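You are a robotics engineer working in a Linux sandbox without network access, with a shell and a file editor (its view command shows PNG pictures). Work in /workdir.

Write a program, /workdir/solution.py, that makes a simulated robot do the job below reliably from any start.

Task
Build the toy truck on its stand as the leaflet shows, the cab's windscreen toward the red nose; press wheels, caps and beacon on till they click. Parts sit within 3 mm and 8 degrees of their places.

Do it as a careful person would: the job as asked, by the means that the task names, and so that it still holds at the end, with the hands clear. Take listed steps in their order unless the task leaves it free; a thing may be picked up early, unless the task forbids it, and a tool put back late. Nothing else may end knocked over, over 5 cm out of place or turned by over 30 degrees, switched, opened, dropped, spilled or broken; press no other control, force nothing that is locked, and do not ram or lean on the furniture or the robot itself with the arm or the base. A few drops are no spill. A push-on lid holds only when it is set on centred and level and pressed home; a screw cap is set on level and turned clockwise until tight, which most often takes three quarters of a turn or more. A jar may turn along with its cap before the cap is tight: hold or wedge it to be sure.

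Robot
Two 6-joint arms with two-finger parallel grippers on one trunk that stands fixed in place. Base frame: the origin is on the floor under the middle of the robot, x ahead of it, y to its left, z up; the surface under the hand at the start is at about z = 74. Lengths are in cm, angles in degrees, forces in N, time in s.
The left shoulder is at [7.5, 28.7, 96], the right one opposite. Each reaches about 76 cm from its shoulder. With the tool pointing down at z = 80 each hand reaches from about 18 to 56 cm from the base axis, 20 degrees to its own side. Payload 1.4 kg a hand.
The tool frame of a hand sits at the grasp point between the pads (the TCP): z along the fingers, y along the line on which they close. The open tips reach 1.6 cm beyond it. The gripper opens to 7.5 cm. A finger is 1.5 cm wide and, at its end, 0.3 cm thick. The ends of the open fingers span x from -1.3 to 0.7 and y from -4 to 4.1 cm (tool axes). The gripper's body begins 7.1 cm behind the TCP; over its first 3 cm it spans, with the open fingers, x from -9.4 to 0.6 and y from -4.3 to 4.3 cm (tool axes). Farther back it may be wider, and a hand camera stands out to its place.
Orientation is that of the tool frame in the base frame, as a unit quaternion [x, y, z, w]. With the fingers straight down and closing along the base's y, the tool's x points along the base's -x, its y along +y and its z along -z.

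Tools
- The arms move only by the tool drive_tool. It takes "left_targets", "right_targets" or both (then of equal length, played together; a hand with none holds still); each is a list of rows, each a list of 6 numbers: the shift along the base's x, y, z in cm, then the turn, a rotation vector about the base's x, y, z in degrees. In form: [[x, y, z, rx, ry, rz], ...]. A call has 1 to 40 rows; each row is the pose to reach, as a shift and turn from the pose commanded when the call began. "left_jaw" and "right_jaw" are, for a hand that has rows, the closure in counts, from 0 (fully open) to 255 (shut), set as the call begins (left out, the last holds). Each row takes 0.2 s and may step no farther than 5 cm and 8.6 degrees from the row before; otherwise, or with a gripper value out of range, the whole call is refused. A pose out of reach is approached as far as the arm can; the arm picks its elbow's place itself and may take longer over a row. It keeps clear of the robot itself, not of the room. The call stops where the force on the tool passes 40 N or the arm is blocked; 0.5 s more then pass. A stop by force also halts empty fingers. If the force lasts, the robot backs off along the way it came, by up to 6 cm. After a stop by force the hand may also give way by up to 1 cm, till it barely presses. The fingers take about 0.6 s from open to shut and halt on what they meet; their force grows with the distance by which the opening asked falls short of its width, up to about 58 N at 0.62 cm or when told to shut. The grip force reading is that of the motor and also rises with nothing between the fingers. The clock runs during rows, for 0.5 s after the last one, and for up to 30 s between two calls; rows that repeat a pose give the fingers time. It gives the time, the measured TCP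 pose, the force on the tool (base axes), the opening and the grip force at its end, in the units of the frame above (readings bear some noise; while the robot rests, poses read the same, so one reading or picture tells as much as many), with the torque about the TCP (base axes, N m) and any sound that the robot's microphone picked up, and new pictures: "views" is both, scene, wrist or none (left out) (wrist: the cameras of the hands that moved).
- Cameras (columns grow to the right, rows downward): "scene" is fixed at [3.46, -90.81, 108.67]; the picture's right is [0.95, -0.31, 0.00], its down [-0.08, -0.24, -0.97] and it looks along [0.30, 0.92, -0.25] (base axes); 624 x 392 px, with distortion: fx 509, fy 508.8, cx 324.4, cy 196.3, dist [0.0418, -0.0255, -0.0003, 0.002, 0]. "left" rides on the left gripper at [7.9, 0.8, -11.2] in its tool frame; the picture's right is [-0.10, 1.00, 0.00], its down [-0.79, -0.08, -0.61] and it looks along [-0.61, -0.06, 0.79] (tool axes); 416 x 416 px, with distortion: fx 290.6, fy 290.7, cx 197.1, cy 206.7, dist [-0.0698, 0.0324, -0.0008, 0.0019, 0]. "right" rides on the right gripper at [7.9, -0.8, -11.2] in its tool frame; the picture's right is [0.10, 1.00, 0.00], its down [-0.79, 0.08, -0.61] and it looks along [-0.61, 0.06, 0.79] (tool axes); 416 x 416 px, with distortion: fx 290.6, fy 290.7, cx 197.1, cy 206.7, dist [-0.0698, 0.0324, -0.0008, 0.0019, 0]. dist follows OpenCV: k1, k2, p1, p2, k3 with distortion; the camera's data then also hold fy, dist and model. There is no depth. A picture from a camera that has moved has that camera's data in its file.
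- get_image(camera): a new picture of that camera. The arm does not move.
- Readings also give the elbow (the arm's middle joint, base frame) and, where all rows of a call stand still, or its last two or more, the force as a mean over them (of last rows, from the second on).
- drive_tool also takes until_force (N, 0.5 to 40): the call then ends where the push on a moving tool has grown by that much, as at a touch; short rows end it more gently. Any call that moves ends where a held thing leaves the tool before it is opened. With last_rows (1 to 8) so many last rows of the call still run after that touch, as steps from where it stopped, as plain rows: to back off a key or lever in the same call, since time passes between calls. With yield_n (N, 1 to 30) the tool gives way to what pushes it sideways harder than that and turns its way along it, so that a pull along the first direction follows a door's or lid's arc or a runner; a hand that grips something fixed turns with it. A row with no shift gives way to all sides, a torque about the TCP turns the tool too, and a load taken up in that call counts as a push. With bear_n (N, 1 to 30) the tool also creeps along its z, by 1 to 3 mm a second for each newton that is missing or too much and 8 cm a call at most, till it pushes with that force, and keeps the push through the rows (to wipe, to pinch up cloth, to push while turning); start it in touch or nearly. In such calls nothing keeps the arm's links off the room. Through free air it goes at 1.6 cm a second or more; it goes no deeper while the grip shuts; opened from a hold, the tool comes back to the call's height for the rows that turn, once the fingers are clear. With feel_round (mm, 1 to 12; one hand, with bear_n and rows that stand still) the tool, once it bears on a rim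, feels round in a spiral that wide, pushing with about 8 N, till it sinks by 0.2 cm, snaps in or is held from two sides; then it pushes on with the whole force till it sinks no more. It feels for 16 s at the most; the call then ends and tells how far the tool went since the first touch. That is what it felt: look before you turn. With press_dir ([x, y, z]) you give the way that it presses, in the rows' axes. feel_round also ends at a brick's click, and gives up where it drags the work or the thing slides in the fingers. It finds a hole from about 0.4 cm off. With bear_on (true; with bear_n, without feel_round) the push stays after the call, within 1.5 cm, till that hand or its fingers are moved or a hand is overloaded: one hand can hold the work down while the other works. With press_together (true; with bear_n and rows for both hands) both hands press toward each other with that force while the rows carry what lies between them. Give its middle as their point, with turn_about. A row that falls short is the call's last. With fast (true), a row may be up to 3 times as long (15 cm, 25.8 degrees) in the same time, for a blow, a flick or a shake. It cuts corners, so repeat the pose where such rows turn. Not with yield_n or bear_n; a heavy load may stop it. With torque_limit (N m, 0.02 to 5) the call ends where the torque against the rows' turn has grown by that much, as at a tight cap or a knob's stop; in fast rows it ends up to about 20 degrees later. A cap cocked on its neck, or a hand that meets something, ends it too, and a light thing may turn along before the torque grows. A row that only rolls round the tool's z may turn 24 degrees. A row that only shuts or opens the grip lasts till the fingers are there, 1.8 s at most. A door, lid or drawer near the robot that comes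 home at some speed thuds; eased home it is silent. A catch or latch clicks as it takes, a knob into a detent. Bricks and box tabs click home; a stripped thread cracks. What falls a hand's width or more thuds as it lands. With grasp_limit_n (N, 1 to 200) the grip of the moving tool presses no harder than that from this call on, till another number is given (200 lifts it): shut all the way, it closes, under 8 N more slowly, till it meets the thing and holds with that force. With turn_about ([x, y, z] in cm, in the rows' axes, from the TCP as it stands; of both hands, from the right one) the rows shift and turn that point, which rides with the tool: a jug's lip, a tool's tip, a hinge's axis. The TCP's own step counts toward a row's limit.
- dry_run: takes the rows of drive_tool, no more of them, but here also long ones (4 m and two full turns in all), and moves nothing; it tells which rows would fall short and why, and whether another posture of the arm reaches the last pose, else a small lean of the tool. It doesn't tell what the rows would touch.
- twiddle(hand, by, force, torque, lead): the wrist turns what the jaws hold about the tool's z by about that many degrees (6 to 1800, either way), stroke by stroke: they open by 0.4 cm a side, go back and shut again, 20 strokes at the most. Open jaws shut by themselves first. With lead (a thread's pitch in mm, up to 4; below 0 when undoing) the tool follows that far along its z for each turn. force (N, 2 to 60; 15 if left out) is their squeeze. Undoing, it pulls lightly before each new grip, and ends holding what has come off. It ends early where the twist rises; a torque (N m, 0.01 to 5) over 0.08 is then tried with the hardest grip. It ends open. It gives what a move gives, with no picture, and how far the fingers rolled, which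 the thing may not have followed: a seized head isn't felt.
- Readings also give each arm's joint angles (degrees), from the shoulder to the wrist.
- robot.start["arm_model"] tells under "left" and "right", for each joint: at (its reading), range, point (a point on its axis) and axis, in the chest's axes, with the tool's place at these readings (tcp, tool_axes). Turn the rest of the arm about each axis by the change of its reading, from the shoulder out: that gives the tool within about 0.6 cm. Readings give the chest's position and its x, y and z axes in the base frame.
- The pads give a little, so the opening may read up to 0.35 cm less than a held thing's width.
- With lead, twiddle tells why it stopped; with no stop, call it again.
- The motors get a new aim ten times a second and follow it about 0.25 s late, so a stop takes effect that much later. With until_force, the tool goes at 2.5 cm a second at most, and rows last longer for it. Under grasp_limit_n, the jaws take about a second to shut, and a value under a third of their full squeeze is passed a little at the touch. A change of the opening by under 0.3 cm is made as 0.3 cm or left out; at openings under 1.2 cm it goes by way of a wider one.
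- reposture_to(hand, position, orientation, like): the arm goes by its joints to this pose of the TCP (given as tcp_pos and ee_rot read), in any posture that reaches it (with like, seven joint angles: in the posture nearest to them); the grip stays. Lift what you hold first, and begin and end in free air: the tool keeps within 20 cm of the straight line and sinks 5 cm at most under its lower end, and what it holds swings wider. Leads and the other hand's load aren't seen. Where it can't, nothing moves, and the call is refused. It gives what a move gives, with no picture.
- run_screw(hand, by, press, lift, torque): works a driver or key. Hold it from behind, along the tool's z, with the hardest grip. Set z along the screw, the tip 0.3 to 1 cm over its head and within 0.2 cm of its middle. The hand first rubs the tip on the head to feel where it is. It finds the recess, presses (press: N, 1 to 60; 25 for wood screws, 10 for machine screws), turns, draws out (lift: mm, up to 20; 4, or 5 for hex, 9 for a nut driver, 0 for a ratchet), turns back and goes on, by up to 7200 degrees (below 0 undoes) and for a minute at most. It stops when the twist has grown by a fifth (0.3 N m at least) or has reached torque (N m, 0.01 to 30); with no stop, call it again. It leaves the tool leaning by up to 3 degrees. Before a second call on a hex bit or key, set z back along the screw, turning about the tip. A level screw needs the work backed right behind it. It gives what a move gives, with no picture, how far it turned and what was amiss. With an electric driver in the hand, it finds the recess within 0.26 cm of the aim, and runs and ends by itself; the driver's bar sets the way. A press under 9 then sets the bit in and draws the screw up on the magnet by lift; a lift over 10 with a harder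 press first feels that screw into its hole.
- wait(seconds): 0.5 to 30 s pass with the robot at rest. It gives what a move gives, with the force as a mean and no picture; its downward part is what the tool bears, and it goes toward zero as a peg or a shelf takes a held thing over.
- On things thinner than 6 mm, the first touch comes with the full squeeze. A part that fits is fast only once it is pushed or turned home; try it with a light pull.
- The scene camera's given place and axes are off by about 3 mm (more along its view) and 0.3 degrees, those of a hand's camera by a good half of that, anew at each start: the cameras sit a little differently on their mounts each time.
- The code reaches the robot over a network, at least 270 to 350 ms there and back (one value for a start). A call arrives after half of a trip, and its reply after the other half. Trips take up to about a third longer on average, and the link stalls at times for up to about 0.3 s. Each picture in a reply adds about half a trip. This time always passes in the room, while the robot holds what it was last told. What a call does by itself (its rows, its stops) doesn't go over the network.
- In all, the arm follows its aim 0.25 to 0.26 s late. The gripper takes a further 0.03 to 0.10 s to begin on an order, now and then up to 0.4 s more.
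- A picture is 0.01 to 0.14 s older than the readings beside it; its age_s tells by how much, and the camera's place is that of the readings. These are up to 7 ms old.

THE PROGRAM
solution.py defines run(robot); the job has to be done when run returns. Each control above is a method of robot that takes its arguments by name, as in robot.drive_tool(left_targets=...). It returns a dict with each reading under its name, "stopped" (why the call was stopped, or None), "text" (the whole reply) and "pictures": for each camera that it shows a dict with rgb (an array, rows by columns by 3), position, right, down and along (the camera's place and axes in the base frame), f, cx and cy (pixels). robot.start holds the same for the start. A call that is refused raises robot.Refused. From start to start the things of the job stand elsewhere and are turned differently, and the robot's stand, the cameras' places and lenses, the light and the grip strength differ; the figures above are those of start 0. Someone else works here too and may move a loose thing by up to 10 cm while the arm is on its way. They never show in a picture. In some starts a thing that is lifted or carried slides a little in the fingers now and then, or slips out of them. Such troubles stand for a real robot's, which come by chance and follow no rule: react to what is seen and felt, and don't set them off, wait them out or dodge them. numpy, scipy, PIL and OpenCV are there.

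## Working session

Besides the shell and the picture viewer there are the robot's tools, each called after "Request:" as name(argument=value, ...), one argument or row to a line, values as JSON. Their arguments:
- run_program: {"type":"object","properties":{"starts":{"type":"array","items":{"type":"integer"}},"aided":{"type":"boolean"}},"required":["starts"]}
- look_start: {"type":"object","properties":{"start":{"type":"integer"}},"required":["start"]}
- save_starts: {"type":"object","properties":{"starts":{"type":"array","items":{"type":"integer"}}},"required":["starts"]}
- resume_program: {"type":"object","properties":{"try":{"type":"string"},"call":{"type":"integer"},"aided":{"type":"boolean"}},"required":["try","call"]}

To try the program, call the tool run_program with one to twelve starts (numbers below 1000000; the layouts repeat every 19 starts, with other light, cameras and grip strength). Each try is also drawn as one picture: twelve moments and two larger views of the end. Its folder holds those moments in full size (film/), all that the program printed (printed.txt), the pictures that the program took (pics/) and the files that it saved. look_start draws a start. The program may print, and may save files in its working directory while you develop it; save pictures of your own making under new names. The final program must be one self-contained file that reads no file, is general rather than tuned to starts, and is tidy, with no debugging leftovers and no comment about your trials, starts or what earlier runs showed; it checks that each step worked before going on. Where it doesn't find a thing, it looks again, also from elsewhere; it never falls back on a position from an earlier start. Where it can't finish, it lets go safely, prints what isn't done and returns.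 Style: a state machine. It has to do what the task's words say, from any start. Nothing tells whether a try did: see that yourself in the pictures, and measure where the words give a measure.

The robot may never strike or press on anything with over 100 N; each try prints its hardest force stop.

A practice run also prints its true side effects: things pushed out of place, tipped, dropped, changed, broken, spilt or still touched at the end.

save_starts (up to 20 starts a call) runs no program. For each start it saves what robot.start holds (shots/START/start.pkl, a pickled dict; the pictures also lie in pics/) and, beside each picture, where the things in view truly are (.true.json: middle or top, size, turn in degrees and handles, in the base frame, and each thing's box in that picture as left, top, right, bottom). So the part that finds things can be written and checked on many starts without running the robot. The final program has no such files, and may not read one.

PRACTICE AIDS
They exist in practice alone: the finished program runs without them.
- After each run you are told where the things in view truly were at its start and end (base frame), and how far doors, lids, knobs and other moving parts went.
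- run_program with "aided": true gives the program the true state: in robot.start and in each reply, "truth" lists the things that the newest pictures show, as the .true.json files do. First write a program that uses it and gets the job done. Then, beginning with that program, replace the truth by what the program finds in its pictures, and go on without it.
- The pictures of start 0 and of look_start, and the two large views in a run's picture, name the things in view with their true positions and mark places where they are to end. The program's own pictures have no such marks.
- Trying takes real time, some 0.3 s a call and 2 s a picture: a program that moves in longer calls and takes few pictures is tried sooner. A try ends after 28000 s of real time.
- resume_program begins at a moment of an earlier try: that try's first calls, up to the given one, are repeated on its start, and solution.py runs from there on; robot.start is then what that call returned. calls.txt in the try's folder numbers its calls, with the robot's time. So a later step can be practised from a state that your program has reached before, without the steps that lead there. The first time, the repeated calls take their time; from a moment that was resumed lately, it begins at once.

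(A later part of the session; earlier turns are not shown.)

```bash
cd /workdir && cat src/h_room.py src/i_hand.py
```

```text
# ---------------------------------------------------------------- keeping clear

DOWN = np.diag([-1.0, 1.0, -1.0])
OPEN = 7.5
CRUISE = MAT_LEVEL + 5.5
REST_JOINTS = np.array([0, 0, 95, 75, 90, 0]) * DEG
DECK_RESTS = Shape([box(-7, 7, -2, 2, -1.4, -0.45, 'any')], step=0.5)


def arm_balls(side, joints):
    """Balls (x, y, z, radius) that cover an arm from its shoulder to its fingertips."""
    points, _, tool = arm_chain(side, joints)
    knee = points[2] + (points[3] - points[2]) * 0.2
    stretches = [(points[1], points[2], 5.0, 6), (knee, points[3], 5.0, 6), (points[3], points[4], 4.0, 3)]
    balls = [np.c_[np.linspace(a, b, count), np.full(count, radius)] for a, b, radius, count in stretches]
    hand = np.array([[-4.4, 0, -13, 3.5], [-4.4, 0, -8, 5], [-6.5, 3.5, -6.5, 3.3], [-6.5, -3.5, -6.5, 3.3],
                     [-1.5, 3.5, -6, 3.3], [-1.5, -3.5, -6, 3.3], [-1.2, 2, -1.5, 3], [-1.2, -2, -1.5, 3],
                     [3, 0, -13, 2], [8.5, 0, -12.3, 2.8]])
    return np.concatenate(balls + [np.c_[apply(tool, hand[:, :3]), hand[:, 3]]])


def ball_gap(some, others):
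    return (np.linalg.norm(some[:, None, :3] - others[:, :3], axis=2) - some[:, 3:] - others[:, 3]).min()


class Room:
    """What one hand must keep clear of, as things now lie; alone, with the other arm taken to be at rest."""

    FAR = 1.5

    def __init__(self, scene, hand, without=(), alone=False):
        self.scene, self.hand, self.side = scene, hand, SIDES[hand]
        self.items = [(PLATFORM, np.eye(4))]
        self.walls = list(self.items)
        for thing in scene.things:
            if thing not in without and scene.holder(thing) != hand:
                self.items.append((thing.shape, scene.frame(thing)))
        if scene.deck_rests is not None:
            self.items.append((DECK_RESTS, scene.frame(scene.chassis) @ scene.deck_rests))
        if scene.leaflet:
            self.walls.append((LEAFLET.shape, scene.frame(scene.leaflet)))
        elif scene.chassis:
            self.walls += [(LEAFLET.shape, scene.frame(scene.chassis) @ pose((x, 13, -3))) for x in (-8, 8)]
            self.items += self.walls[1:]
        self.backs = [inverse(frame) for _, frame in self.items]
        self.middles = np.array([apply(frame, shape.middle) for shape, frame in self.items])
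        self.radii = np.array([shape.radius for shape, _ in self.items])
        self.cloud = np.concatenate([apply(frame, shape.cloud) for shape, frame in self.items])
        other = 'left' if hand == 'right' else 'right'
        self.other_arm = arm_balls(-self.side, REST_JOINTS if alone else scene.belief.joints[other])

    def gap(self, shape, frame, floor=True):
        """The distance, up to FAR, between a shape at this pose and all things, the table among them."""
        points = apply(frame, shape.cloud)
        gap = min(self.FAR, points[:, 2].min() - TABLE_LEVEL) if floor else self.FAR
        near = np.linalg.norm(self.middles - apply(frame, shape.middle), axis=1) < self.radii + shape.radius + gap
        for index in np.flatnonzero(near):
            other = self.items[index][0]
            local = other.near(apply(self.backs[index], points), gap)
            if len(local):
                gap = min(gap, other.distance(local).min())
            if gap < 0:
                return gap
        local = shape.near(apply(inverse(frame), self.cloud), gap)
        return min(gap, shape.distance(local).min()) if len(local) else gap

    def arm_fits(self, joints, apart=2.0):
        """Whether the arm's links are clear of the table, the leaflet, the robot and the other arm."""
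        balls = arm_balls(self.side, joints)
        links = balls[6:15]
        if (links[:, 2] - links[:, 3]).min() < MAT_LEVEL + 3:
            return False
        if any((shape.distance(apply(inverse(frame), links[:, :3])) < links[:, 3]).any() for shape, frame in self.walls):
            return False
        mount = [[*(SHOULDER * [1, self.side, 1] + up * EZ), 6.5] for up in (-8, -4, 0, 3)]
        return ball_gap(balls, self.other_arm) > apart and ball_gap(balls[15:], np.r_[mount, balls[:5]]) > apart / 2

    def in_view(self, tool, point):
        """Whether neither the robot nor the leaflet stands between the hand's camera and a point."""
        eye = apply(tool, self.scene.mounts[self.hand][:3, 3])
        return not any(shape.hides(apply(inverse(frame), eye), apply(inverse(frame), [point]), 0.7, 3)[0]
                       for shape, frame in self.walls)

    def hand_gap(self, tool, opening, load=None):
        """The least distance of the hand, and of a load (shape, pose in the tool), from all things."""
        gap = self.gap(hand_shape(self.side, round(opening, 1)), tool)
        return min(gap, self.gap(load[0], tool @ load[1])) if load and gap > 0 else gap

    def lowest(self, tool, opening, load):
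        points = apply(tool, hand_shape(self.side, round(opening, 1)).corners)
        return min(points[:, 2].min(), apply(tool @ load[1], load[0].corners)[:, 2].min() if load else np.inf)

    def route(self, start, end, opening, load=None, margin=1.0):
        """Joint readings that lead from start to end clear of everything, or None.

        Far from both ends the way runs higher than any part that may lie unseen on the mat.
        """
        belief = self.scene.belief
        ends = belief.tool_at(self.hand, np.array([start, end]))
        slack = np.array([min(self.hand_gap(tool, opening, load), margin) - 0.2 for tool in ends])
        lows = np.array([self.lowest(tool, opening, load) for tool in ends])

        def clear(a, b):
            path = between(self.side, a, b, 1.5, 5 * DEG)
            tools = belief.tool_at(self.hand, path)
            for index in np.argsort(np.arange(len(path)) % 4):
                away = tools[index, :3, 3] - ends[:, :3, 3]
                needed = min(margin, *(slack + 0.15 * (np.linalg.norm(away, axis=1) - 3.5).clip(0)))
                height = min(CRUISE - 1, *(lows - 0.7 + 0.6 * np.linalg.norm(away[:, :2], axis=1)))
                if (self.lowest(tools[index], opening, load) < height or not self.arm_fits(path[index], 0.5)
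                        or self.hand_gap(tools[index], opening, load) < needed):
                    return False
            return True

        def raised(joints, level):
            """A stop straight above these joint readings, with the hand's lowest point at a level."""
            tool = belief.tool_at(self.hand, joints)
            height = level - self.lowest(tool, opening, load)
            stop = belief.joints_near(self.hand, shifted(tool, height * EZ))
            return stop if height > 0.1 and joint_room(stop) > 0 else joints

        def arch(low, high, via=None):
            """Stops over both ends, and between them so that the way does not sag."""
            levels = np.maximum(lows, CRUISE) + [low, high]
            first, last = raised(start, levels[0]), raised(end, levels[1])
            shares = (0.25, 0.5, 0.75) if np.linalg.norm(last - first) > 30 * DEG else ()
            middle = [raised(first + share * (last - first), np.interp(share, [0, 1], levels)) for share in shares]
            return [first, *(middle if via is None else [via]), last]

        def detours():
            yield []
            for low, high in ((0, 0), (3, 0), (0, 3), (3, 3), (7, 3), (3, 7), (7, 7), (12, 12)):
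                yield arch(low, high)
            for height in (3, 8, 14):
                yield arch(height, height, REST_JOINTS)
            chance = np.random.default_rng(0)
            for _ in range(25):
                via = (start + end) / 2 + chance.normal(size=6) * [0.4, 0.3, 0.4, 0.4, 0.4, 0.6] - [0, 0.3, 0, 0, 0, 0]
                if joint_room(via) > 0:
                    yield arch(4, 4, via)

        for detour in detours():
            legs = [(a, b) for a, b in zip([start] + detour, detour + [end]) if a is not b]
            if all(clear(a, b) for a, b in legs):
                return np.concatenate([between(self.side, a, b, 4.0, 7.5 * DEG) for a, b in legs])
        return None


class Relief:
    """The height of everything in a room over a grid on the floor."""

    CELL, CORNER, SIZE = 0.2, np.array([0.0, -75.0]), np.array([475, 750])

    def __init__(self, room):
        self.heights = np.full(self.SIZE, TABLE_LEVEL, np.float32)
        for shape, frame in room.items:
            for solid in shape.solids:
                corners = apply(frame, solid.corners)
                low, high = self.cells(corners.min(axis=0) - 0.3), self.cells(corners.max(axis=0) + 0.3) + 1
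                window = slice(low[0], high[0]), slice(low[1], high[1])
                x, y = self.CORNER[:, None, None] + self.CELL * np.mgrid[window]
                self.heights[window] = np.maximum(self.heights[window], solid.top(frame, x, y, 0.05))

    def cells(self, points):
        return np.clip((points[..., :2] - self.CORNER) / self.CELL + 0.5, 0, self.SIZE - 1).astype(int)

    def above(self, points):
        """How high each point is over what lies under it."""
        cells = self.cells(points)
        return points[..., 2] - self.heights[cells[..., 0], cells[..., 1]]


def between(side, start, end, shift, angle):
    """Even steps of the joints from start to end, in none of which the tool goes farther than this."""
    tools = arm_chain(side, np.linspace(start, end, 9))[2]
    shifts = np.linalg.norm(np.diff(tools[:, :3, 3], axis=0), axis=1)
    angles = np.arccos(np.clip(((tools[1:, :3, :3] * tools[:-1, :3, :3]).sum(axis=(1, 2)) - 1) / 2, -1, 1))
    count = int(np.ceil(8 * max(shifts.max() / shift, angles.max() / angle, 1e-6)))
    return np.linspace(start, end, count + 1)[1:]

# ---------------------------------------------------------------- moving a hand

class Setback(Exception):
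    """A step did not work; the job looks again and tries anew."""


class Hand:
    """Moves one arm by the corrected kinematics, and takes its pictures into the scene."""

    LAG = np.r_[[0.35] * 3, [1.2 * DEG] * 3]
    FRICTION = np.array([0.04, 0.3, 0.28, 0.28, 0.1, 0.15]) * DEG
    STIFFNESS = np.array([7, 7.5, 6, 0.25, 0.22, 0.18]) / DEG

    def __init__(self, robot, scene, name):
        self.robot, self.scene, self.name, self.side = robot, scene, name, SIDES[name]
        self.command = read_pose(robot.start, name)
        self.reading, self.view = robot.start, None
        self.load, self.lead, self.clicks = None, np.zeros(6), 0

    def __repr__(self):
        return self.name

    @property
    def joints(self):
        return self.scene.belief.joints[self.name]

    @property
    def tool(self):
        return self.scene.frame(self.name)

    @property
    def opening(self):
        return self.scene.openings[self.name]

    @property
    def grip(self):
        """The held thing's pose in the tool frame."""
        return self.scene.belief.values[self.load]

    def joints_for(self, tools):
        return self.scene.belief.joints_for(self.name, tools)

    def play(self, aims, look=False, opening=None, rest=1, touching=False, **options):
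        """Plays poses of the tool, as the motors read them, as rows. Tells whether all were reached."""
        aims = list(aims)
        while True:
            rows = []
            while aims and len(rows) < 36 - rest and (not rows or np.linalg.norm(rows[-1][3:]) < 150):
                aim = aims.pop(0)
                rows.append(twist_between(self.command, aim) / [1, 1, 1, DEG, DEG, DEG])
            rows = [row.round(3).tolist() for row in rows + rows[-1:] * (0 if aims else rest)]
            arguments = {self.name + '_targets': rows, 'views': 'wrist' if look and not aims else 'none', **options}
            if opening is not None:
                arguments[self.name + '_jaw'] = int(np.clip(round(255 * (1 - opening / 7.6)), 0, 255))
            self.take(self.robot.drive_tool(**arguments))
            reached = not self.reading['stopped'] and 'out of reach' not in self.reading['text']
            read = read_pose(self.reading, self.name)
            lag = twist_between(read, aim) * reached
            self.command = twisted(read, lag if touching else np.clip(lag, -self.LAG, self.LAG))
            if not reached or not aims:
                return reached

    def drive(self, path, *arguments, **options):
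        """Goes along a path of joint readings."""
        return self.play(arm_chain(self.side, np.array(path))[2], *arguments, **options)

    def take_slack(self, direction):
        """Sets the lead that the joints need against their friction while the tool goes this way."""
        tool = self.tool
        change = self.joints_for(tool) - self.joints_for(shifted(tool, -0.7 * direction))
        self.lead = np.clip(np.nan_to_num(change) / 2, -self.FRICTION, self.FRICTION)

    def approach(self, tool, direction, run=0.7, sway=0.0, **options):
        """Comes to a pose with a run-up, so that friction holds each joint back as it did the last time."""
        run_up = sway * unit(np.cross(tool[:3, 3] - SHOULDER * [1, self.side, 1], EZ)) - run * direction
        while run > 0.1 and joint_room(self.joints_for(shifted(tool, run_up))) < 0:
            run, run_up = 0.7 * run, 0.7 * run_up
        path = self.reachable([shifted(tool, share * run_up) for share in (0.6, 0.3, 0)])
        path = np.concatenate([self.line(shifted(tool, run_up)), path])
        if not self.drive(path + self.lead, touching=True, **options):
            raise Setback('the %s hand was held up' % self.name)
        self.lead = np.clip(self.lead + 0.8 * (path[-1] - self.joints), -2 * DEG, 2 * DEG)

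    def advance(self, tool, step=0.3, **options):
        """Goes on in the way of the last approach; what it meets is pushed only by the give of the joints."""
        return self.drive(self.line(tool, step) + self.lead, touching=True, **options)

    def give(self, joints, point, force):
        """How far the joints give when the hand pushes with this force (N) at a point in the tool frame."""
        points, axes, tool = arm_chain(self.side, joints)
        return np.cross(axes, apply(tool, point) - points) @ force / 100 / self.STIFFNESS

    def push(self, tool, point, force):
        """Holds a pose while the force builds up, and then lets the force go again."""
        joints = self.reachable([tool])[0]
        shares = np.r_[np.linspace(0, 1, 9), 1, 1, np.linspace(1, 0, 6)][:, None]
        self.drive(joints + self.lead + shares * self.give(joints, point, force), touching=True)

    def take(self, reading):
        self.reading = reading
        self.clicks += any(sound in str(reading.get('heard')) for sound in ('snap', 'click'))
        self.scene.read(reading)
        if self.name in reading['pictures']:
            self.view = self.scene.observe(self.name, reading['pictures'][self.name])

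    def look(self):
        self.view = self.scene.observe(self.name, self.robot.get_image(camera=self.name)['pictures'][self.name])
        return self.view

    def sees(self, thing):
        """Whether the last picture showed the thing where it is believed to be."""
        return thing in self.view.fits and self.view.fits[thing].taken

    def jaws(self, opening, look=False):
        self.play([self.command], look, opening, rest=2, touching=True)

    def park(self):
        if np.abs(self.joints - REST_JOINTS).max() > 3 * DEG:
            self.travel(REST_JOINTS)

    def room(self, without=()):
        return Room(self.scene, self.name, without)

    def route(self, joints, opening=None, room=None):
        load = (self.load.shape, self.grip) if self.load else None
        return (room or self.room()).route(self.joints, joints, max(self.opening, opening or 0), load)

    def hover(self, tool, **options):
        """Goes to, or nearly to, a pose in free air."""
        joints = self.scene.belief.joints_near(self.name, tool)
        if joint_room(joints) < -2 * DEG:
            raise Setback('the %s hand cannot reach that far' % self.name)
        self.travel(joints, **options)

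    def travel(self, joints, look=False, opening=None, path=None):
        """Goes to these joint readings by a clear way."""
        path = self.route(joints, opening) if path is None else path
        if path is None:
            raise Setback('no clear way for the %s hand' % self.name)
        if not self.drive(path, look, opening, rest=2 if look else 0):
            raise Setback('the %s hand was held up on its way' % self.name)

    def reachable(self, tools):
        path = self.joints_for(np.array(tools))
        if joint_room(path).min() < -2 * DEG:
            raise Setback('the %s hand cannot reach that far' % self.name)
        return path

    def line(self, tool, step=1.5):
        """Joint readings along the straight way to a tool pose."""
        start = self.tool
        change = twist_between(start, tool)
        count = int(np.ceil(max(np.linalg.norm(change[:3]) / step, np.linalg.norm(change[3:]) / (5 * DEG), 1e-6)))
        tools = [twisted(start, change * (k + 1) / count) for k in range(count)]
        path = self.joints_for(np.array(tools))
        return np.r_[path[:-1][joint_room(path[:-1]) > -2 * DEG], self.reachable([tool])]

    def rise(self, height=3.5, **options):
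        """Lifts the hand straight up, as far as it reaches."""
        tools = [shifted(self.tool, up * EZ) for up in np.arange(0.35, height + 0.1, 0.7)]
        path = np.r_[self.joints_for(np.array(tools[:2])), [self.scene.belief.joints_near(self.name, tool) for tool in tools[2:]]]
        return self.drive([self.joints, *path[joint_room(path) > -2 * DEG]], **options)

    def viewpoints(self, target, distance, steepness=None, azimuth=None, aside=21 * DEG):
        """Joint readings from which the camera sees a point from about this distance, the best first.

        The sight is wished to fall this steeply and to run along this azimuth.
        """
        mount = self.scene.belief.values[self.name, 'camera']
        sight = np.array([-np.sin(aside), 0, np.cos(aside)])
        yaws, tilts, rolls = (grid.ravel() * DEG for grid in np.meshgrid(np.arange(-180, 180, 15), np.arange(-40, 51, 10),
                                                                        (-25, 0, 25)))
        rotations = axis_turns(2, yaws) @ axis_turns(0, rolls) @ axis_turns(1, -tilts) @ DOWN
        sights = rotations @ sight
        tools = np.tile(np.eye(4), (len(rotations), 1, 1))
        tools[:, :3, :3], tools[:, :3, 3] = rotations, target - distance * sights - rotations @ mount[:3, 3]
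        joints = self.joints_for(tools)
        costs = 0.25 * np.linalg.norm(joints - self.joints, axis=1) + 0.3 * np.abs(rolls)
        if steepness is not None:
            costs += 2 * np.abs(np.arcsin(-sights[:, 2]) - steepness)
        if azimuth is not None:
            costs += np.abs((np.arctan2(sights[:, 1], sights[:, 0]) - azimuth + np.pi) % (2 * np.pi) - np.pi)
        fine = joint_room(joints) > 4 * DEG
        return [(joints[index], tools[index]) for index in np.argsort(costs) if fine[index]]

    def look_at(self, target, distance, steepness=None, azimuth=None, margin=1.4):
        """Takes the camera to a place from which it sees a point, and gives the view, or None."""
        room, tried = self.room(), 0
        load = (self.load.shape, self.grip) if self.load else None
        for reach in (distance, distance + 4, distance + 9):
            for joints, tool in self.viewpoints(target, reach, steepness, azimuth):
                if room.in_view(tool, target) and room.arm_fits(joints) and room.hand_gap(tool, self.opening, load) > margin:
                    path, tried = self.route(joints, room=room), tried + 1
                    if path is not None:
                        self.travel(joints, look=True, path=path)
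                        return self.view
                    if tried > 5:
                        return None
        return None
```

```bash
cd /workdir && cat src/j_plan.py; cat rec.py
```

```text
# ---------------------------------------------------------------- choosing grasps

class Grasps:
    """The ways to take one kind of part, as poses of the tool in the part's frame.

    A pinch is the axis that the fingers close on, the part's width along it, the middle and half size
    of the face or line that the fingers can touch, the spots on it to aim at, and a cost.
    """

    def __init__(self, kind, pinches):
        self.shape, self.fitting = kind.shape, {}
        rows = []
        for axis, width, middle, half, aims, cost in pinches:
            grid = np.stack(np.meshgrid(*(np.linspace(-h, h, 1 + int(12 * h)) for h in half)), axis=-1).reshape(-1, 3)
            for sense, angle in product((1,) if kind.spun else (1, -1), np.arange(0, 360, 5) * DEG):
                rotation = axes_from(sense * axis, turn(axis, angle) @ np.roll(axis, 1))
                for aim, bite in product(aims, (-0.2, 0.1, 0.35, 0.65, 1.0, 1.5)):
                    offset = np.array([-0.04 - 0.15 * bite, 0, 1.6 - bite]) - aim @ rotation
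                    x, _, z = (grid @ rotation + offset).T
                    held = (x < 0.43) & (z < 1.45) & (x > -0.45 - 0.76 * (1.6 - z))
                    cover = np.hypot(np.ptp(x[held]), np.ptp(z[held])) if held.any() else 0
                    if cover > 0.4 and (bite > 0.3 or not kind.spun or abs(rotation[2, 2]) > 0.5):
                        rows.append((pose(middle - rotation @ offset, rotation), width,
                                     cost + 0.8 * ramp(cover, 1.3, 0.4) + 0.3 * ramp(bite, 1.0, -0.2)))
        self.frames, self.widths, self.costs = (np.array(column) for column in zip(*rows))

    def fits(self, index, side):
        """Whether the hand itself keeps clear of the part in this grasp."""
        if (index, side) not in self.fitting:
            points = apply(inverse(self.frames[index]), self.shape.cloud)
            hand = hand_shape(side, round(self.widths[index] + 0.4, 1))
            self.fitting[index, side] = hand.distance(points).min() > 0.1
        return self.fitting[index, side]


MIDDLE = np.zeros(3)
PINCHES = {
    MOTOR: [(EX, 6.3, MIDDLE, (0, 0.9, 0.7), [MIDDLE], 0), (EZ, 1.86, 0.5 * EX, (0.9, 1.1, 0), [MIDDLE], 0),
            (EY, 2.2, 0.9 * EX, (1.4, 0, 0.9), [MIDDLE], 0)],
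    WHEEL: [(EY, 4.2, MIDDLE, (0, 0, 0.6), [MIDDLE, 0.35 * EZ], 0)],
    SPACER: [(EY, 1.3, MIDDLE, (0, 0, 1.15), [0.45 * EZ, -0.45 * EZ], 0)],
    CAP: [(EY, 1.3, MIDDLE, (0, 0, 0.7), [MIDDLE], 0)],
    BEACON: [(EY, 1.6, MIDDLE, (0, 0, 0.9), [MIDDLE], 0)],
    DECK: [(EY, 5.6, np.array([along, 0, -0.2]), (2, 0, 0.2), [MIDDLE], 0.15 * abs(along)) for along in (0, -4, 4)],
    BATTERY: [(EX, 4.6, MIDDLE, (0, 1.3, 0.8), [0.2 * EZ], 0), (EY, 2.6, MIDDLE, (2, 0, 0.8), [0.2 * EZ], 0)],
    CAB: [(EX, 4.0, MIDDLE, (0, 2, 1.8), [0.3 * EZ], 0), (EY, 4.6, MIDDLE, (1.8, 0, 1.8), [0.3 * EZ], 0)],
}


@lru_cache(maxsize=None)
def grasps_of(kind):
    return Grasps(kind, PINCHES[kind])


@lru_cache(maxsize=200)
def hand_points(side, opening):
    """A few points at the hand's extremes, and more that cover it."""
    shape = hand_shape(side, opening)
    cloud = shape.cloud[shape.cloud[:, 2] > -14]
    cells = np.round(cloud / np.where(cloud[:, 2:] > -1.5, 0.45, 1.6))
    leans = np.array([[np.sin(angle), across, np.cos(angle)] for angle in (-1.1, -0.3, 0.3, 1.1) for across in (-0.2, 0.2)])
    extremes = shape.corners[np.unique((shape.corners @ leans.T).argmax(axis=0))]
    return extremes, cloud[np.unique(cells, axis=0, return_index=True)[1]]


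def lookalikes(kind, frame, spins=24):
    """The poses in which a part takes up the same room; the first has a round part's y axis level."""
    if not kind.spun:
        return [frame @ pose(rotation=turn(EZ, angle * DEG)) for angle in range(0, 360, kind.period)]
    level = np.arctan2(frame[2, 1], frame[2, 0])
    flips = [np.eye(3), turn(EY, np.pi)] if kind.period == 180 else [np.eye(3)]
    return [frame @ pose(rotation=turn(EZ, level + 2 * np.pi * k / spins) @ flip) for flip in flips for k in range(spins)]


class Stand:
    """What each grasp costs one hand at each of some places of a part.

    A place has poses that are alike, and offsets along which the hand comes and goes. The costs
    are first guessed from the relief and put right, when one is wanted, by an exact check.
    """

    def __init__(self, room, relief, kind, places, gape, usable):
        self.room, self.grasps, self.gape = room, grasps_of(kind), gape
        self.offsets = [offsets for _, offsets in places]
        self.frames = np.array([frame for frames, _ in places for frame in frames])
        self.bounds = np.cumsum([0] + [len(frames) for frames, _ in places])
        self.costs = np.full((len(self.frames), len(self.grasps.frames)), np.inf, np.float32)
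        self.checked = set()
        downward = self.frames[:, 2, :3] @ self.grasps.frames[:, :3, 2].T < -0.45
        for width in np.unique(self.grasps.widths):
            rows, columns = np.nonzero(downward & (self.grasps.widths == width) & usable)
            tools = self.frames[rows] @ self.grasps.frames[columns]
            extremes, cover = hand_points(room.side, self.opening(width))
            keep = self.clearance(relief, tools, extremes) > 0.1
            rows, columns, tools = rows[keep], columns[keep], tools[keep]
            free = joint_room(room.scene.belief.joints_for(room.hand, tools))
            keep = free > 3 * DEG
            rows, columns, tools, free = rows[keep], columns[keep], tools[keep], free[keep]
            gaps = self.clearance(relief, tools, cover)
            self.costs[rows, columns] = (np.where(gaps > 0.1, 1.2 * ramp(gaps, 0.55, 0.1), np.inf) + ramp(free, 16 * DEG, 3 * DEG)
                                         + 1.5 * (1 + tools[:, 2, 2]) + 2 * np.abs(tools[:, 2, 1]) + self.grasps.costs[columns] / 2)
        self.best = np.minimum.reduceat(self.costs, self.bounds[:-1], axis=0)

    @staticmethod
    def clearance(relief, tools, points):
        return relief.above(points @ tools[:, :3, :3].transpose(0, 2, 1) + tools[:, None, :3, 3]).min(axis=1, initial=9)

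    def opening(self, width):
        return round(min(width + self.gape, OPEN), 1)

    def row(self, place, grasp):
        return self.bounds[place] + self.costs[self.bounds[place]:self.bounds[place + 1], grasp].argmin()

    def frame(self, place, grasp):
        return self.frames[self.row(place, grasp)]

    def confirm(self, place, grasp):
        """Checks the best pose for this place and grasp, and tells whether its cost stands."""
        row = self.row(place, grasp)
        if (row, grasp) in self.checked:
            return True
        self.checked.add((row, grasp))
        if not self.grasps.fits(grasp, self.room.side):
            self.costs[:, grasp] = self.best[:, grasp] = np.inf
            return False
        tool, gap, belief = self.frames[row] @ self.grasps.frames[grasp], np.inf, self.room.scene.belief
        for offset in self.offsets[place]:
            solve = belief.joints_near if offset is self.offsets[place][-1] else belief.joints_for
            joints = solve(self.room.hand, shifted(tool, offset))
            if joint_room(joints) < 2 * DEG or not self.room.arm_fits(joints):
                gap = -1
            if gap > 0:
                opening = self.opening(self.grasps.widths[grasp])
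                gap = min(gap, self.room.hand_gap(belief.tool_at(self.room.hand, joints), opening))
        extra = 0.6 * ramp(gap, 0.3, 0.05) if gap > 0.05 else np.inf
        self.costs[row, grasp] += extra
        self.best[place, grasp] = self.costs[self.bounds[place]:self.bounds[place + 1], grasp].min()
        return extra < 0.15


class Move:
    """One carry of a part by one hand: to a seat, or else to a rest on the mat."""

    def __init__(self, start, end, place, grasp, cost):
        self.hand, self.cost, self.place = start.room.hand, cost, place
        self.source, self.target = start.frame(0, grasp), end.frame(place, grasp)
        self.grasp, self.width = start.grasps.frames[grasp], start.grasps.widths[grasp]
        self.opening, self.seat, self.lean = start.opening(self.width), None, 0.0


class Planner:
    """Finds how to bring a part to one of its seats, by way of a rest on the mat if need be."""

    LIFT = [np.zeros(3), 1.5 * EZ, 3.5 * EZ]
    REGRASP = 1.5

    def __init__(self, scene, thing, seats, failures=0):
        self.scene, self.thing, self.kind = scene, thing, thing.kind
        self.rooms = [Room(scene, hand, [thing], alone=True) for hand in SIDES]
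        self.relief = Relief(self.rooms[0])
        self.ends = [(seat, lean) for seat in seats for lean in seat.leans]
        self.goals = self.stands([(lookalikes(self.kind, seat.pose(seat.short, lean)), seat.way_in())
                                  for seat, lean in self.ends], 0.5)
        chance = np.random.default_rng(failures)
        for goal in self.goals:
            goal.costs += np.repeat([abs(lean) / (5 * DEG) for _, lean in self.ends], np.diff(goal.bounds))[:, None]
            goal.costs += min(0.3 * failures, 1.5) * chance.random((len(goal.costs), 1), np.float32)
            goal.costs += min(0.3 * failures, 1.5) * chance.random(goal.costs.shape[1], np.float32)
            goal.best = np.minimum.reduceat(goal.costs, goal.bounds[:-1], axis=0)

    def stands(self, places, gape, usable=True):
        return [Stand(room, self.relief, self.kind, places, gape, usable) for room in self.rooms]

    def spots(self):
        """Free places on the mat, well apart from one another."""
        mat = self.scene.frame(self.scene.mat)
        x, y = np.meshgrid(np.arange(MAT_BOX[0] + 4, MAT_BOX[1] - 3.9, 1.5), np.arange(MAT_BOX[2] + 4, MAT_BOX[3] - 3.9, 1.5))
        points = apply(mat, np.c_[x.ravel(), y.ravel(), np.zeros(x.size)])
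        taken = self.rooms[0].cloud[(self.rooms[0].cloud[:, 2] > MAT_LEVEL + 0.3) & (self.rooms[0].cloud[:, 2] < MAT_LEVEL + 12)]
        free = cKDTree(taken[:, :2]).query(points[:, :2])[0]
        free[self.relief.above(points) < -0.3] = 0
        spots = []
        while len(spots) < 8 and free.max() > self.kind.shape.radius + 1:
            spots.append(points[free.argmax()])
            free[np.linalg.norm(points - spots[-1], axis=1) < 7] = 0
        return spots

    def rests(self):
        """Poses in which the part may be let go on the mat, each with the pose that it settles in."""
        result = []
        for spot in self.spots():
            for rest, height, yaws in self.kind.rests[:3]:
                leans = (0, -15, 15) if self.kind is MOTOR and abs(rest[2, 2]) < 0.5 else (0,)
                for yaw in yaws:
                    spins = 2 if len(yaws) > 1 else 24
                    settled = lookalikes(self.kind, pose(spot + height * EZ, turn(EZ, yaw) @ rest), spins)
                    for lean in leans:
                        rotation = turn(EZ, yaw) @ rest @ turn(EX, lean * DEG)
                        clear = 0.08 - (self.kind.shape.corners @ rotation[2]).min()
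                        result.append((lookalikes(self.kind, pose(spot + clear * EZ, rotation), spins), settled, abs(lean) / 50))
        return result

    @staticmethod
    def cheapest(starts, ends, onward=0.0, limit=400):
        """The best move from a start to an end that is clear of everything, or None."""
        for _ in range(limit):
            totals = np.array([start.best + end.best + np.reshape(onward, (-1, 1)) for start, end in zip(starts, ends)])
            arm, place, grasp = np.unravel_index(totals.argmin(), totals.shape)
            if not np.isfinite(totals[arm, place, grasp]):
                return None
            if starts[arm].confirm(0, grasp) and ends[arm].confirm(place, grasp):
                return Move(starts[arm], ends[arm], place, grasp, totals[arm, place, grasp])
        return None

    def plan(self):
        """The next move for the part, or None."""
        here = [(lookalikes(self.kind, self.scene.frame(self.thing)), self.LIFT)]
        for gape, depth in ((1.2, 1), (0.6, 1), (0.8, 2)):
            starts = self.stands(here, gape)
            direct = self.cheapest(starts, self.goals)
            if direct:
                direct.seat, direct.lean = self.ends[direct.place]
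            moves = [direct] if direct and direct.cost < 3 else [direct, self.by_rests(starts, depth)]
            if any(moves):
                return min(filter(None, moves), key=lambda move: move.cost)
        return None

    def by_rests(self, starts, depth):
        """The first move of the best way to a seat over this many rests, or None."""
        rests = self.rests()
        takes = np.isfinite([start.best[0] for start in starts]).any(axis=0)
        gives = np.isfinite([goal.best.min(axis=0) for goal in self.goals]).any(axis=0)
        if not rests or not takes.any() or not gives.any():
            return None
        downs = self.stands([(frames, self.LIFT) for frames, _, _ in rests], 0.8, takes | (depth > 1))
        ups = self.stands([(frames, self.LIFT) for _, frames, _ in rests], 1.2, gives | (depth > 1))
        here = self.scene.frame(self.thing)[:3, 3]
        toll = self.REGRASP + np.array([cost + 0.01 * np.linalg.norm(frames[0][:3, 3] - here) for frames, _, cost in rests])
        for _ in range(300):
            ends, onward, stages = self.goals, np.zeros(len(self.ends)), []
            for _ in range(depth):
                totals = np.array([up.best + (end.best + onward[:, None]).min(axis=0) for up, end in zip(ups, ends)])
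                stages.append((ends, onward, totals))
                ends, onward = downs, toll + totals.min(axis=(0, 2))
            move = self.cheapest(starts, downs, onward)
            if move is None or self.goes_on(move.place, ups, stages):
                return move
        return None

    @staticmethod
    def goes_on(place, ups, stages):
        """Checks the best moves that would follow from a rest."""
        for ends, onward, totals in reversed(stages):
            arm, grasp = np.unravel_index(totals[:, place].argmin(), totals[:, place].shape)
            source, place = place, (ends[arm].best[:, grasp] + onward).argmin()
            if not (ends[arm].confirm(place, grasp) and ups[arm].confirm(source, grasp)):
                return False
        return True


class Seat:
    """The place of a part on the thing in another seat. The part goes in along -z of its base.

    These are distances from home: it meets the mouth at stroke, is first pushed toward probe, is known
    to be in below entered, and may be let go at short.
    """

    WAYS = {CHASSIS: (0, 0, 0, 0), MOTOR: (0.6, -0.15, 0.3, 0), WHEEL: (0.92, -0.4, 0.42, 0.2), SPACER: (3.5, 2.7, 3.0, 0.3),
            DECK: (1.2, 0.4, 0.7, 0.2), CAP: (0.8, 0.05, 0.5, 0.2), BATTERY: (0.5, -0.15, 0.25, 0),
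            CAB: (0.5, -0.15, 0.25, 0), BEACON: (0.75, 0.0, 0.47, 0.2)}

    def __init__(self, scene, kind, base, frame):
        self.scene, self.kind, self.base, self.frame = scene, kind, base, frame
        self.stroke, self.probe, self.entered, self.short = self.WAYS[kind]
        self.push_fit = kind in HOLLOW
        self.leans = np.array([0, -5, 5, -9, 9, -13, 13] if kind is MOTOR else [0]) * DEG
        self.thing, self.done = None, False

    @property
    def inward(self):
        return -self.scene.frame(self.base.thing)[:3, 2]

    def pose(self, short=0.0, lean=0.0):
        """The part's pose this far short of home; a motor may lean in its cradle, on one long edge."""
        frame = self.scene.frame(self.base.thing) @ self.frame @ pose(rotation=turn(EX, lean))
        return shifted(frame, -(short + 0.85 * abs(lean)) * self.inward)

    def way_in(self):
        mouth = -(self.stroke - self.short + 1.0) * self.inward
        return [np.zeros(3), mouth, mouth + 1.5 * EZ]

    def holds(self, frame):
        """Whether a part at this pose is in the seat, if not yet pressed home."""
        home = self.pose()
        offset = frame[:3, 3] - home[:3, 3]
        short = -offset @ self.inward
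        if self.kind.spun:
            tilt = np.arcsin(min(np.linalg.norm(np.cross(frame[:3, 2], home[:3, 2])), 1))
        else:
            tilt = min(np.linalg.norm(twist_between(alike, home)[3:]) for alike in lookalikes(self.kind, frame))
        loose = self.push_fit and not self.done
        return (np.linalg.norm(offset + short * self.inward) < (0.4 if loose else 0.27) and short < (0.65 if loose else 0.22)
                and tilt < (15 if loose else 9 if self.kind.spun else 5) * DEG)


def leaflet_steps(scene):
    """The seats on the truck, step by step as the leaflet has them."""
    stand = Seat(scene, CHASSIS, None, None)
    stand.thing = scene.chassis
    motors = [Seat(scene, MOTOR, stand, pose((4.15 * sx, 2.65 * sy, 1.1), axes_from(-sx * sy * EZ, sy * EY)))
              for sx, sy in CORNERS]
    wheels = [Seat(scene, WHEEL, motor, pose((AXLE_X, 0, 2.11))) for motor in motors]
    spacers = [Seat(scene, SPACER, stand, pose((POST_X * sx, POST_Y * sy, 1.15))) for sx, sy in CORNERS]
    deck = Seat(scene, DECK, stand, pose((0, 0, 2.7)))
    caps = [Seat(scene, CAP, stand, pose((POST_X * sx, POST_Y * sy, 3.4))) for sx, sy in CORNERS]
    battery = Seat(scene, BATTERY, deck, pose((-3.6, 0, 0.8)))
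    cab = Seat(scene, CAB, deck, pose((4.6, 0, 1.8)))
    beacon = Seat(scene, BEACON, cab, pose((0, 0, 2.7)))
    return [motors, wheels, spacers, [deck], caps, [battery], [cab], [beacon]]


FINGERTIPS = np.array([-0.04, 0, 1.6])


def squeezing_poses(seat):
    """Poses of the tool, with costs, from which its fingers press a wheel and its motor together."""
    motor = seat.scene.frame(seat.base.thing)
    for sense, lean, roll in product((1, -1), np.arange(-60, 61, 5) * DEG, np.arange(-16, 17, 2) * DEG):
        rotation = turn(motor[:3, 0], roll) @ axes_from(sense * motor[:3, 2], -EZ) @ turn(EY, lean)
        tips = apply(motor, (AXLE_X, 0, 1.1)) + (0.3 - 0.4 * abs(lean)) * rotation[:, 2]
        yield pose(tips - rotation @ FINGERTIPS, rotation), abs(lean) + abs(roll) / (5 * DEG)


def pressing_poses(seat):
    """Poses of the tool, with costs, in which its shut fingertips rest on top of a part."""
    top = apply(seat.pose(seat.short), (0, 0, seat.kind.shape.half[2]))
    for yaw, lean, roll in product(np.arange(0, 360, 15) * DEG, np.arange(-40, 41, 10) * DEG, np.arange(-30, 31, 10) * DEG):
        rotation = turn(EZ, yaw) @ turn(EX, roll) @ turn(EY, lean) @ DOWN
        corner = FINGERTIPS - np.array([0.6, 0.27, 0]) * np.clip(8 * rotation[2], -1, 1)
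        yield pose(top - rotation @ corner, rotation), 0.5 * np.hypot(lean, roll) + 0.1 * np.hypot(*(rotation @ (WRIST_TO_TCP + 5 * EZ))[:2])


def best_pose(scene, poses, opening, without, working):
    """The hand and the pose, out of these, that are clear of everything and cost least."""
    tools, costs = (np.array(column) for column in zip(*poses))
    ranked = []
    for hand in SIDES:
        room = Room(scene, hand, without, alone=True)
        free = np.minimum(*(joint_room(scene.belief.joints_for(hand, tools + pose(up * EZ) - np.eye(4))) for up in (0, 2)))
        totals = costs + ramp(free, 16 * DEG, 0) + 0.3 * (hand != working)
        ranked += [(totals[index], room, tools[index]) for index in np.flatnonzero(free > 1.5 * DEG)]
    best = np.inf, None, None
    for total, room, tool in sorted(ranked, key=lambda item: item[0]):
        if total < best[0] and room.arm_fits(scene.belief.joints_for(room.hand, tool)):
            gap = min(room.hand_gap(shifted(tool, up * EZ), opening) for up in (0, 1.5, 3))
            if gap > 0.03 and total + ramp(gap, 0.4, 0) < best[0]:
                best = total + ramp(gap, 0.4, 0), room.hand, tool
    if not best[1]:
        raise Setback('no room to press the part home')
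    return best[1:]
import pickle, time, traceback, os, sys, types, re
np.set_printoptions(precision=2,suppress=True,linewidth=220)
cv2.setNumThreads(1)
START=int(re.findall(r'start(\d+)',os.getcwd())[0]) if 'start' in os.getcwd() else -1
class Rec:
    def __init__(s,robot):
        s.robot=robot; s.start=robot.start; s.Refused=robot.Refused; s.log=[]; s.t0=time.time(); s.inside=0; s.n=0; s.keep('start',{},robot.start)
    def keep(s,n,kw,r):
        r=dict(r); r['pictures']={k:dict(p,rgb=cv2.imencode('.png',p['rgb'],[cv2.IMWRITE_PNG_COMPRESSION,1])[1]) for k,p in r.get('pictures',{}).items() if k!='scene'}
        s.last=r
        with open('log.pkl','ab') as f: pickle.dump((n,kw,r),f)
    def __getattr__(s,name):
        if name.startswith('__'): raise AttributeError(name)
        def call(**kw):
            if s.n>=s.limit or os.path.exists('/workdir/STOP'): raise RuntimeError('dev limit')
            t=time.time(); r=getattr(s.robot,name)(**kw); s.inside+=time.time()-t; s.n+=1; s.keep(name,kw,r)
            note('  #%d %s stop=%s'%(s.n,name,r.get('stopped'))) if r.get('stopped') else None
            return r
        return call
KINDS={k.name:k for k in [CHASSIS,MAT,LEAFLET]+LOOSE_KINDS}
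class Pk(pickle.Pickler):
    def persistent_id(s,o):
        if isinstance(o,Kind): return ('kind',o.name)
        if isinstance(o,Shape):
            for k in KINDS.values():
                if k.shape is o: return ('shape',k.name)
        if isinstance(o,Rec): return ('robot',0)
        if isinstance(o,(View,Patch,Edges)): return ('none',0)
        if isinstance(o,type) and globals().get(o.__name__) is o and o.__module__==Job.__module__: return ('class',o.__name__)
        if isinstance(o,dict) and 'pictures' in o: return ('dict',{k:v for k,v in o.items() if k!='pictures'})
class Up(pickle.Unpickler):
    def persistent_load(s,p):
        return {'kind':lambda:KINDS[p[1]],'shape':lambda:KINDS[p[1]].shape,'robot':lambda:s.robot,'none':lambda:None,'class':lambda:globals()[p[1]],'dict':lambda:p[1]}[p[0]]()
def note(*a):
    with open('notes.txt','a') as f: print(*a,file=f)
def checkpoint(job,robot,state):
    os.makedirs('ck',exist_ok=True)
    for l in job.scene.lenses.values(): l.__dict__.setdefault('x',0)
    maps={h:(l.__dict__.pop('maps'),l.__dict__.pop('inside')) for h,l in job.scene.lenses.items()}
    with open('ck/%d.pkl'%robot.n,'wb') as f: Pk(f).dump((job,state))
    for h,l in job.scene.lenses.items(): l.maps,l.inside=maps[h]
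    if not os.path.exists('ck/maps.pkl'): pickle.dump(maps,open('ck/maps.pkl','wb'))
def restore(folder,n,robot):
    u=Up(open('%s/ck/%d.pkl'%(folder,n),'rb')); u.robot=robot; job,state=u.load(); maps=pickle.load(open(folder+'/ck/maps.pkl','rb'))
    for h,l in job.scene.lenses.items(): l.maps,l.inside=maps[h]
    if robot: robot.n=n; open('first.txt','w').write(str(n))
    return job,state
def brief(v): return ' '.join('%s:%.2f/%d/%.0f%s'%(str(k)[:3],x.quality,x.support,x.surprise,'' if x.taken else '!') for k,x in v.fits.items() if x.expected>8)
ROBOT=[None]
_observe=Scene.observe
def _obs(self,hand,picture):
    v=_observe(self,hand,picture); n=ROBOT[0].n; note('  #%d %s %s'%(n,hand[0],brief(v)))
    with open('seen.pkl','ab') as f: pickle.dump((n,hand,v.camera,self.lenses[hand].casts[-15:],self.frame(hand),self.openings[hand],[(t.kind.name,self.frame(t),t in v.fits and v.fits[t].taken) for t in self.things]),f)
    return v
Scene.observe=_obs
def extra(r): return ' | '.join(l for l in r['text'].split('\n') if not re.match(r'(left|right|chest|clock|head|stops so|taken)',l) or 'out of reach' in l)[:200]
def offs(job):
    seat=job.seat; F=job.scene.frame(job.thing); S=seat.pose()@job.spin; B=job.scene.frame(seat.base.thing)[:3,:3]
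    tw=twist_between(S,F); r=job.hand.reading; h=job.hand.name
    ang=angle_between(F[:3,2],S[:3,2])/DEG if job.thing.kind.spun else B.T@tw[3:]/DEG
    return '#%d off %s ang %s F %s w %.2f %s'%(ROBOT[0].n,B.T@tw[:3],np.round(ang,1),(B.T@np.array(r[h+'_ft_force'])).round(0),r[h+'_grip_width'],extra(r))
STATES='survey choose search study plan pick put_down bring insert release check squeeze press recover finish'.split()
def wrap(name):
    f=getattr(Job,name)
    def g(self):
        if name not in ('choose','plan','release'): checkpoint(self,ROBOT[0],name)
        note('%s @%d %s %s'%(name,ROBOT[0].n,self.thing,self.hand))
        if name=='release': note('  I in',offs(self))
        try: r=f(self)
        except Setback as e: note('  SETBACK @%d %s: %s'%(ROBOT[0].n,name,e)); raise
        if name=='plan' and self.move and r==self.pick:
            m=self.move; note('  move',self.thing,m.hand,'w',m.width,'cost %.1f'%m.cost,'z',(m.source@m.grasp)[:3,2],(m.target@m.grasp)[:3,2],'from',m.source[:3,3].round(1),'to',m.target[:3,3].round(1),'seat' if m.seat else 'rest')
        if name=='check': note('  I sits',self.thing,offs(self))
        return r
    g.__name__=name; setattr(Job,name,g)
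def after(cls,name,fn):
    f=getattr(cls,name)
    def g(self,*a,**k):
        r=f(self,*a,**k); fn(self,r,*a); return r
    setattr(cls,name,g)
JOB=[None]
after(Job,'line_up',lambda s,r,o:note('  I mouth',s.thing,offs(s)))
after(Hand,'advance',lambda s,r,*a:note('  I   adv',offs(JOB[0])) if s.load and JOB[0].seat and JOB[0].spin is not None else None)
after(Hand,'push',lambda s,r,*a:note('  I push #%d'%ROBOT[0].n,r,a[2],s.tool[:3,3]-a[0][:3,3],extra(s.reading)))
after(Hand,'jaws',lambda s,r,*a:note('  I jaws #%d'%ROBOT[0].n,s.opening,extra(s.reading)) if a[0]==0 else None)
after(Scene,'relocate',lambda s,r,v,t,d:note('  relocate',t,r))
def start_job(robot,resume=None,limit=1500,prepare=None):
    r=Rec(robot); ROBOT[0]=r; r.limit=limit
    for s in STATES: wrap(s)
    try:
        if resume: job,state=restore('/workdir/runs/'+resume[0],resume[1],r); state=resume[2] if len(resume)>2 else state
        else: job,state=Job(r),'find_chassis'
        JOB[0]=job
        if prepare: prepare(job)
        job.run(getattr(job,state))
    except Exception: print(traceback.format_exc()[-400:]); note(traceback.format_exc())
    print('calls',r.n,'real %.0f cpu %.0f'%(time.time()-r.t0,time.process_time()))
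```

```bash
cd /workdir && export OMP_NUM_THREADS=1 OPENBLAS_NUM_THREADS=1; ls runs | tr '\n' ' '; echo; cat tab.py | head -30; python3 tab.py wheel 015 | cut -c1-200
```

```text
002_start7 003_start0 004_start0 005_start0 006_start0 006_start13 006_start9 007_start0 007_start12 008_start0 009_start12 009_start18 009_start3 009_start7 010_start12 011_start12 012_start18 012_start3 013_start12 014_start12 014_start18 014_start3 014_start7 015_start12 015_start18 015_start3 015_start5 015_start7 015_start8 
import sys,re,glob
import numpy as np
def nums(s): return [float(x) for x in re.findall(r'-?\d+\.?\d*',s)]
kinds=sys.argv[1].split(',')
for d in sorted(sum([glob.glob('runs/'+p+'*') for p in sys.argv[2:]],[])):
    cur=None; rows=[]
    for l in open(d+'/notes.txt'):
        if l.startswith('  move'):
            w=l.split(); v=re.findall(r'\[(.*?)\]',l); cur=dict(k=w[1],h=w[2][0],w=w[4],z=nums(v[1]),z0=nums(v[0]),to=nums(v[3]),seat='seat' in l,p=[],ev=[],n=None,last=None); rows.append(cur)
        elif cur is None: continue
        elif l.startswith('pick') : cur['n']=int(nums(l)[0])
        elif l.startswith('  I mouth'): cur['p'].append([nums(re.findall(r'\[(.*?)\]',l)[0]),None])
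        elif l.startswith('  I   adv') and cur['p'] and cur['p'][-1][1] is None: cur['p'][-1][1]=nums(re.findall(r'\[(.*?)\]',l)[0])
        elif 'SETBACK' in l: cur['ev'].append(' '.join(l.split()[1:3])+' '+' '.join(l.split()[-3:]))
        elif 'snap' in l: cur['ev'].append('snap')
        elif l.startswith('  I sits'): cur['ev'].append('sits%.2f/%s'%(nums(re.findall(r'\[(.*?)\]',l)[0])[2],re.sub(r'\s+',',',l.split('ang')[1].split('F')[0].strip()) if cur['k'] in('wheel','spacer','cap','beacon') else ''))
    for r in rows:
        if (r['k'] in kinds or kinds==['all']) and (r['seat'] or r['ev']):
            f=lambda v:'%.2f,%.2f'%tuple(v[:2]); p=r['p']
            print(d[5:8]+'_'+d.split('start')[1],'@%s'%r['n'],r['k'][:3],r['h'],r['w'],'z%.1f,%.1f'%tuple(r['z'][:2]),'to%.0f,%.0f'%tuple(r['to'][:2]) if r['seat'] else 'rest','pecks',len(p),' '.join('%s>%s|%.2f'%(f(a),f(b),b[2]) for a,b in (p[:1]+p[1:][-1:]) if b),'; '.join(r['ev'][:4]))
015_12 @125 whe l 4.2 z0.8,-0.0 to43,4 pecks 4 -0.09,-0.06>0.04,0.53|0.43 -0.02,-0.26>0.05,0.05|0.03 sits0.20/6.9; @165 squeeze: did not click; @169 check: in its place
015_12 @170 whe l 4.2 z0.8,0.0 to43,4 pecks 1 -0.29,-0.58>-0.08,-0.28|0.12 @188 check: in its place
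015_12 @190 whe l 4.2 z0.9,0.0 to43,-9 pecks 2 -0.06,-0.05>0.23,-0.40|0.39 0.06,-0.00>-0.02,-0.08|-0.24 sits0.17/0.5; snap; sits0.07/0.2
015_12 @220 whe l 4.2 z0.8,0.0 to43,4 pecks 12 0.30,0.29>0.29,0.67|0.43 0.01,0.88>0.27,1.35|1.10 @310 insert: not go in
015_12 @327 whe r 4.2 z0.4,0.0 to43,4 pecks 1 0.05,0.02>0.04,0.11|-0.02 @343 check: in its place
015_12 @357 whe r 4.2 z0.2,0.0 to53,-9 pecks 1 -0.03,-0.01>-0.02,-0.03|-0.06 sits0.23/0.8; snap; sits0.04/0.5
015_12 @380 whe l 4.2 z0.1,0.0 to43,4 pecks 0  
015_12 @382 whe l 4.2 z0.1,0.0 to43,4 pecks 0  @384 study: be seen clearly
015_12 @393 whe l 4.2 z0.3,0.0 to44,4 pecks 11 0.09,0.02>0.52,0.56|1.36 0.21,-0.04>31.55,2.60|-4.54 @474 insert: reach that far; @481 study: be seen clearly
015_12 @584 whe l 4.2 z0.0,-0.0 to44,4 pecks 0  
015_12 @625 whe l 4.2 z0.0,-0.0 to44,4 pecks 0  @627 study: be seen clearly; @656 study: be seen clearly
015_12 @681 whe l 4.2 z0.2,-0.0 to44,4 pecks 0  @683 study: be seen clearly
015_12 @705 whe l 4.2 z0.0,-0.2 to44,4 pecks 0  @707 study: be seen clearly
015_3 @148 whe l 4.2 z-0.1,-0.0 to42,8 pecks 1 -0.05,-0.01>-0.11,-0.05|-0.06 sits0.20/0.4; snap; sits0.04/0.4
015_3 @181 whe l 4.2 z0.3,-0.7 rest pecks 0  @186 pick: missed the wheel
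015_3 @188 whe l 4.2 z0.2,0.0 to42,-4 pecks 1 0.04,-0.03>0.11,-0.08|-0.02 sits0.19/0.8; snap; sits0.03/0.9; @210 study: be seen clearly
015_3 @223 whe l 4.2 z0.3,0.0 to32,-4 pecks 3 0.07,0.03>0.08,-0.02|0.60 -0.35,-0.79>-0.19,-0.11|0.03 sits0.19/5.9; @257 squeeze: did not click; @261 check: in its place
015_3 @275 whe l 4.2 z0.3,-0.0 to32,9 pecks 2 0.03,0.05>0.13,0.18|0.59 0.04,0.02>-0.12,0.08|-0.20 sits0.27/1.5; snap; sits0.03/0.3
015_3 @303 whe l 4.2 z0.3,0.0 to32,-4 pecks 1 0.01,-0.01>0.07,-0.10|-0.24 sits0.29/1.7; @321 squeeze: did not click; @325 check: in its place
015_3 @327 whe r 4.2 z0.3,0.0 to32,-4 pecks 1 0.02,-0.06>0.11,0.01|-0.01 sits0.23/4.4; @347 squeeze: did not click; sits0.29/3.8; @355 squeeze: did not click
015_5 @115 whe l 4.2 z0.8,0.0 to50,-5 pecks 2 -0.01,-0.04>0.08,-0.55|0.42 0.03,0.03>-0.07,0.01|-0.31 sits0.16/1.1; snap; sits0.01/0.6
015_5 @139 whe l 4.2 z0.6,0.0 to50,8 pecks 1 -0.00,-0.03>0.10,0.06|-0.08 sits0.14/2.0; snap; sits0.03/0.3
015_5 @158 whe l 4.2 z0.0,-0.6 rest pecks 0  @170 study: be seen clearly
015_5 @182 whe l 4.2 z0.4,-0.2 to60,8 pecks 0  @189 insert: reach that far
015_5 @195 whe l 4.2 z0.4,0.0 to60,8 pecks 1 -0.03,0.00>-0.01,0.07|-0.11 sits0.17/0.9; snap; sits-0.02/0.5
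015_5 @228 whe r 4.2 z0.4,0.2 to60,-5 pecks 1 -0.03,-0.09>0.02,-0.17|-0.07 sits0.24/2.0; snap; sits0.08/1.0
015_7 @358 whe l 4.2 z-0.2,-0.6 rest pecks 0  @369 study: be seen clearly
015_7 @381 whe l 4.2 z-0.1,-0.0 to42,8 pecks 1 -0.10,-0.03>-0.03,-0.05|-0.09 sits0.21/0.5; snap; sits0.03/0.1
015_7 @417 whe l 4.2 z-0.2,-0.6 rest pecks 0  @428 study: be seen clearly
015_7 @430 whe l 4.2 z0.2,0.0 to42,-4 pecks 1 0.03,-0.01>0.02,-0.08|-0.05 sits0.14/1.0; snap; sits0.09/1.0
015_7 @453 whe l 4.2 z-0.2,-0.6 rest pecks 0  @463 study: be seen clearly
015_7 @466 whe l 4.2 z-0.2,-0.6 rest pecks 0  @476 study: be seen clearly
015_7 @489 whe r 4.2 z0.3,-0.0 to32,-4 pecks 1 -0.06,0.00>0.14,-0.08|-0.15 sits0.19/2.8; snap; sits0.02/0.7; @586 search: on its way
```

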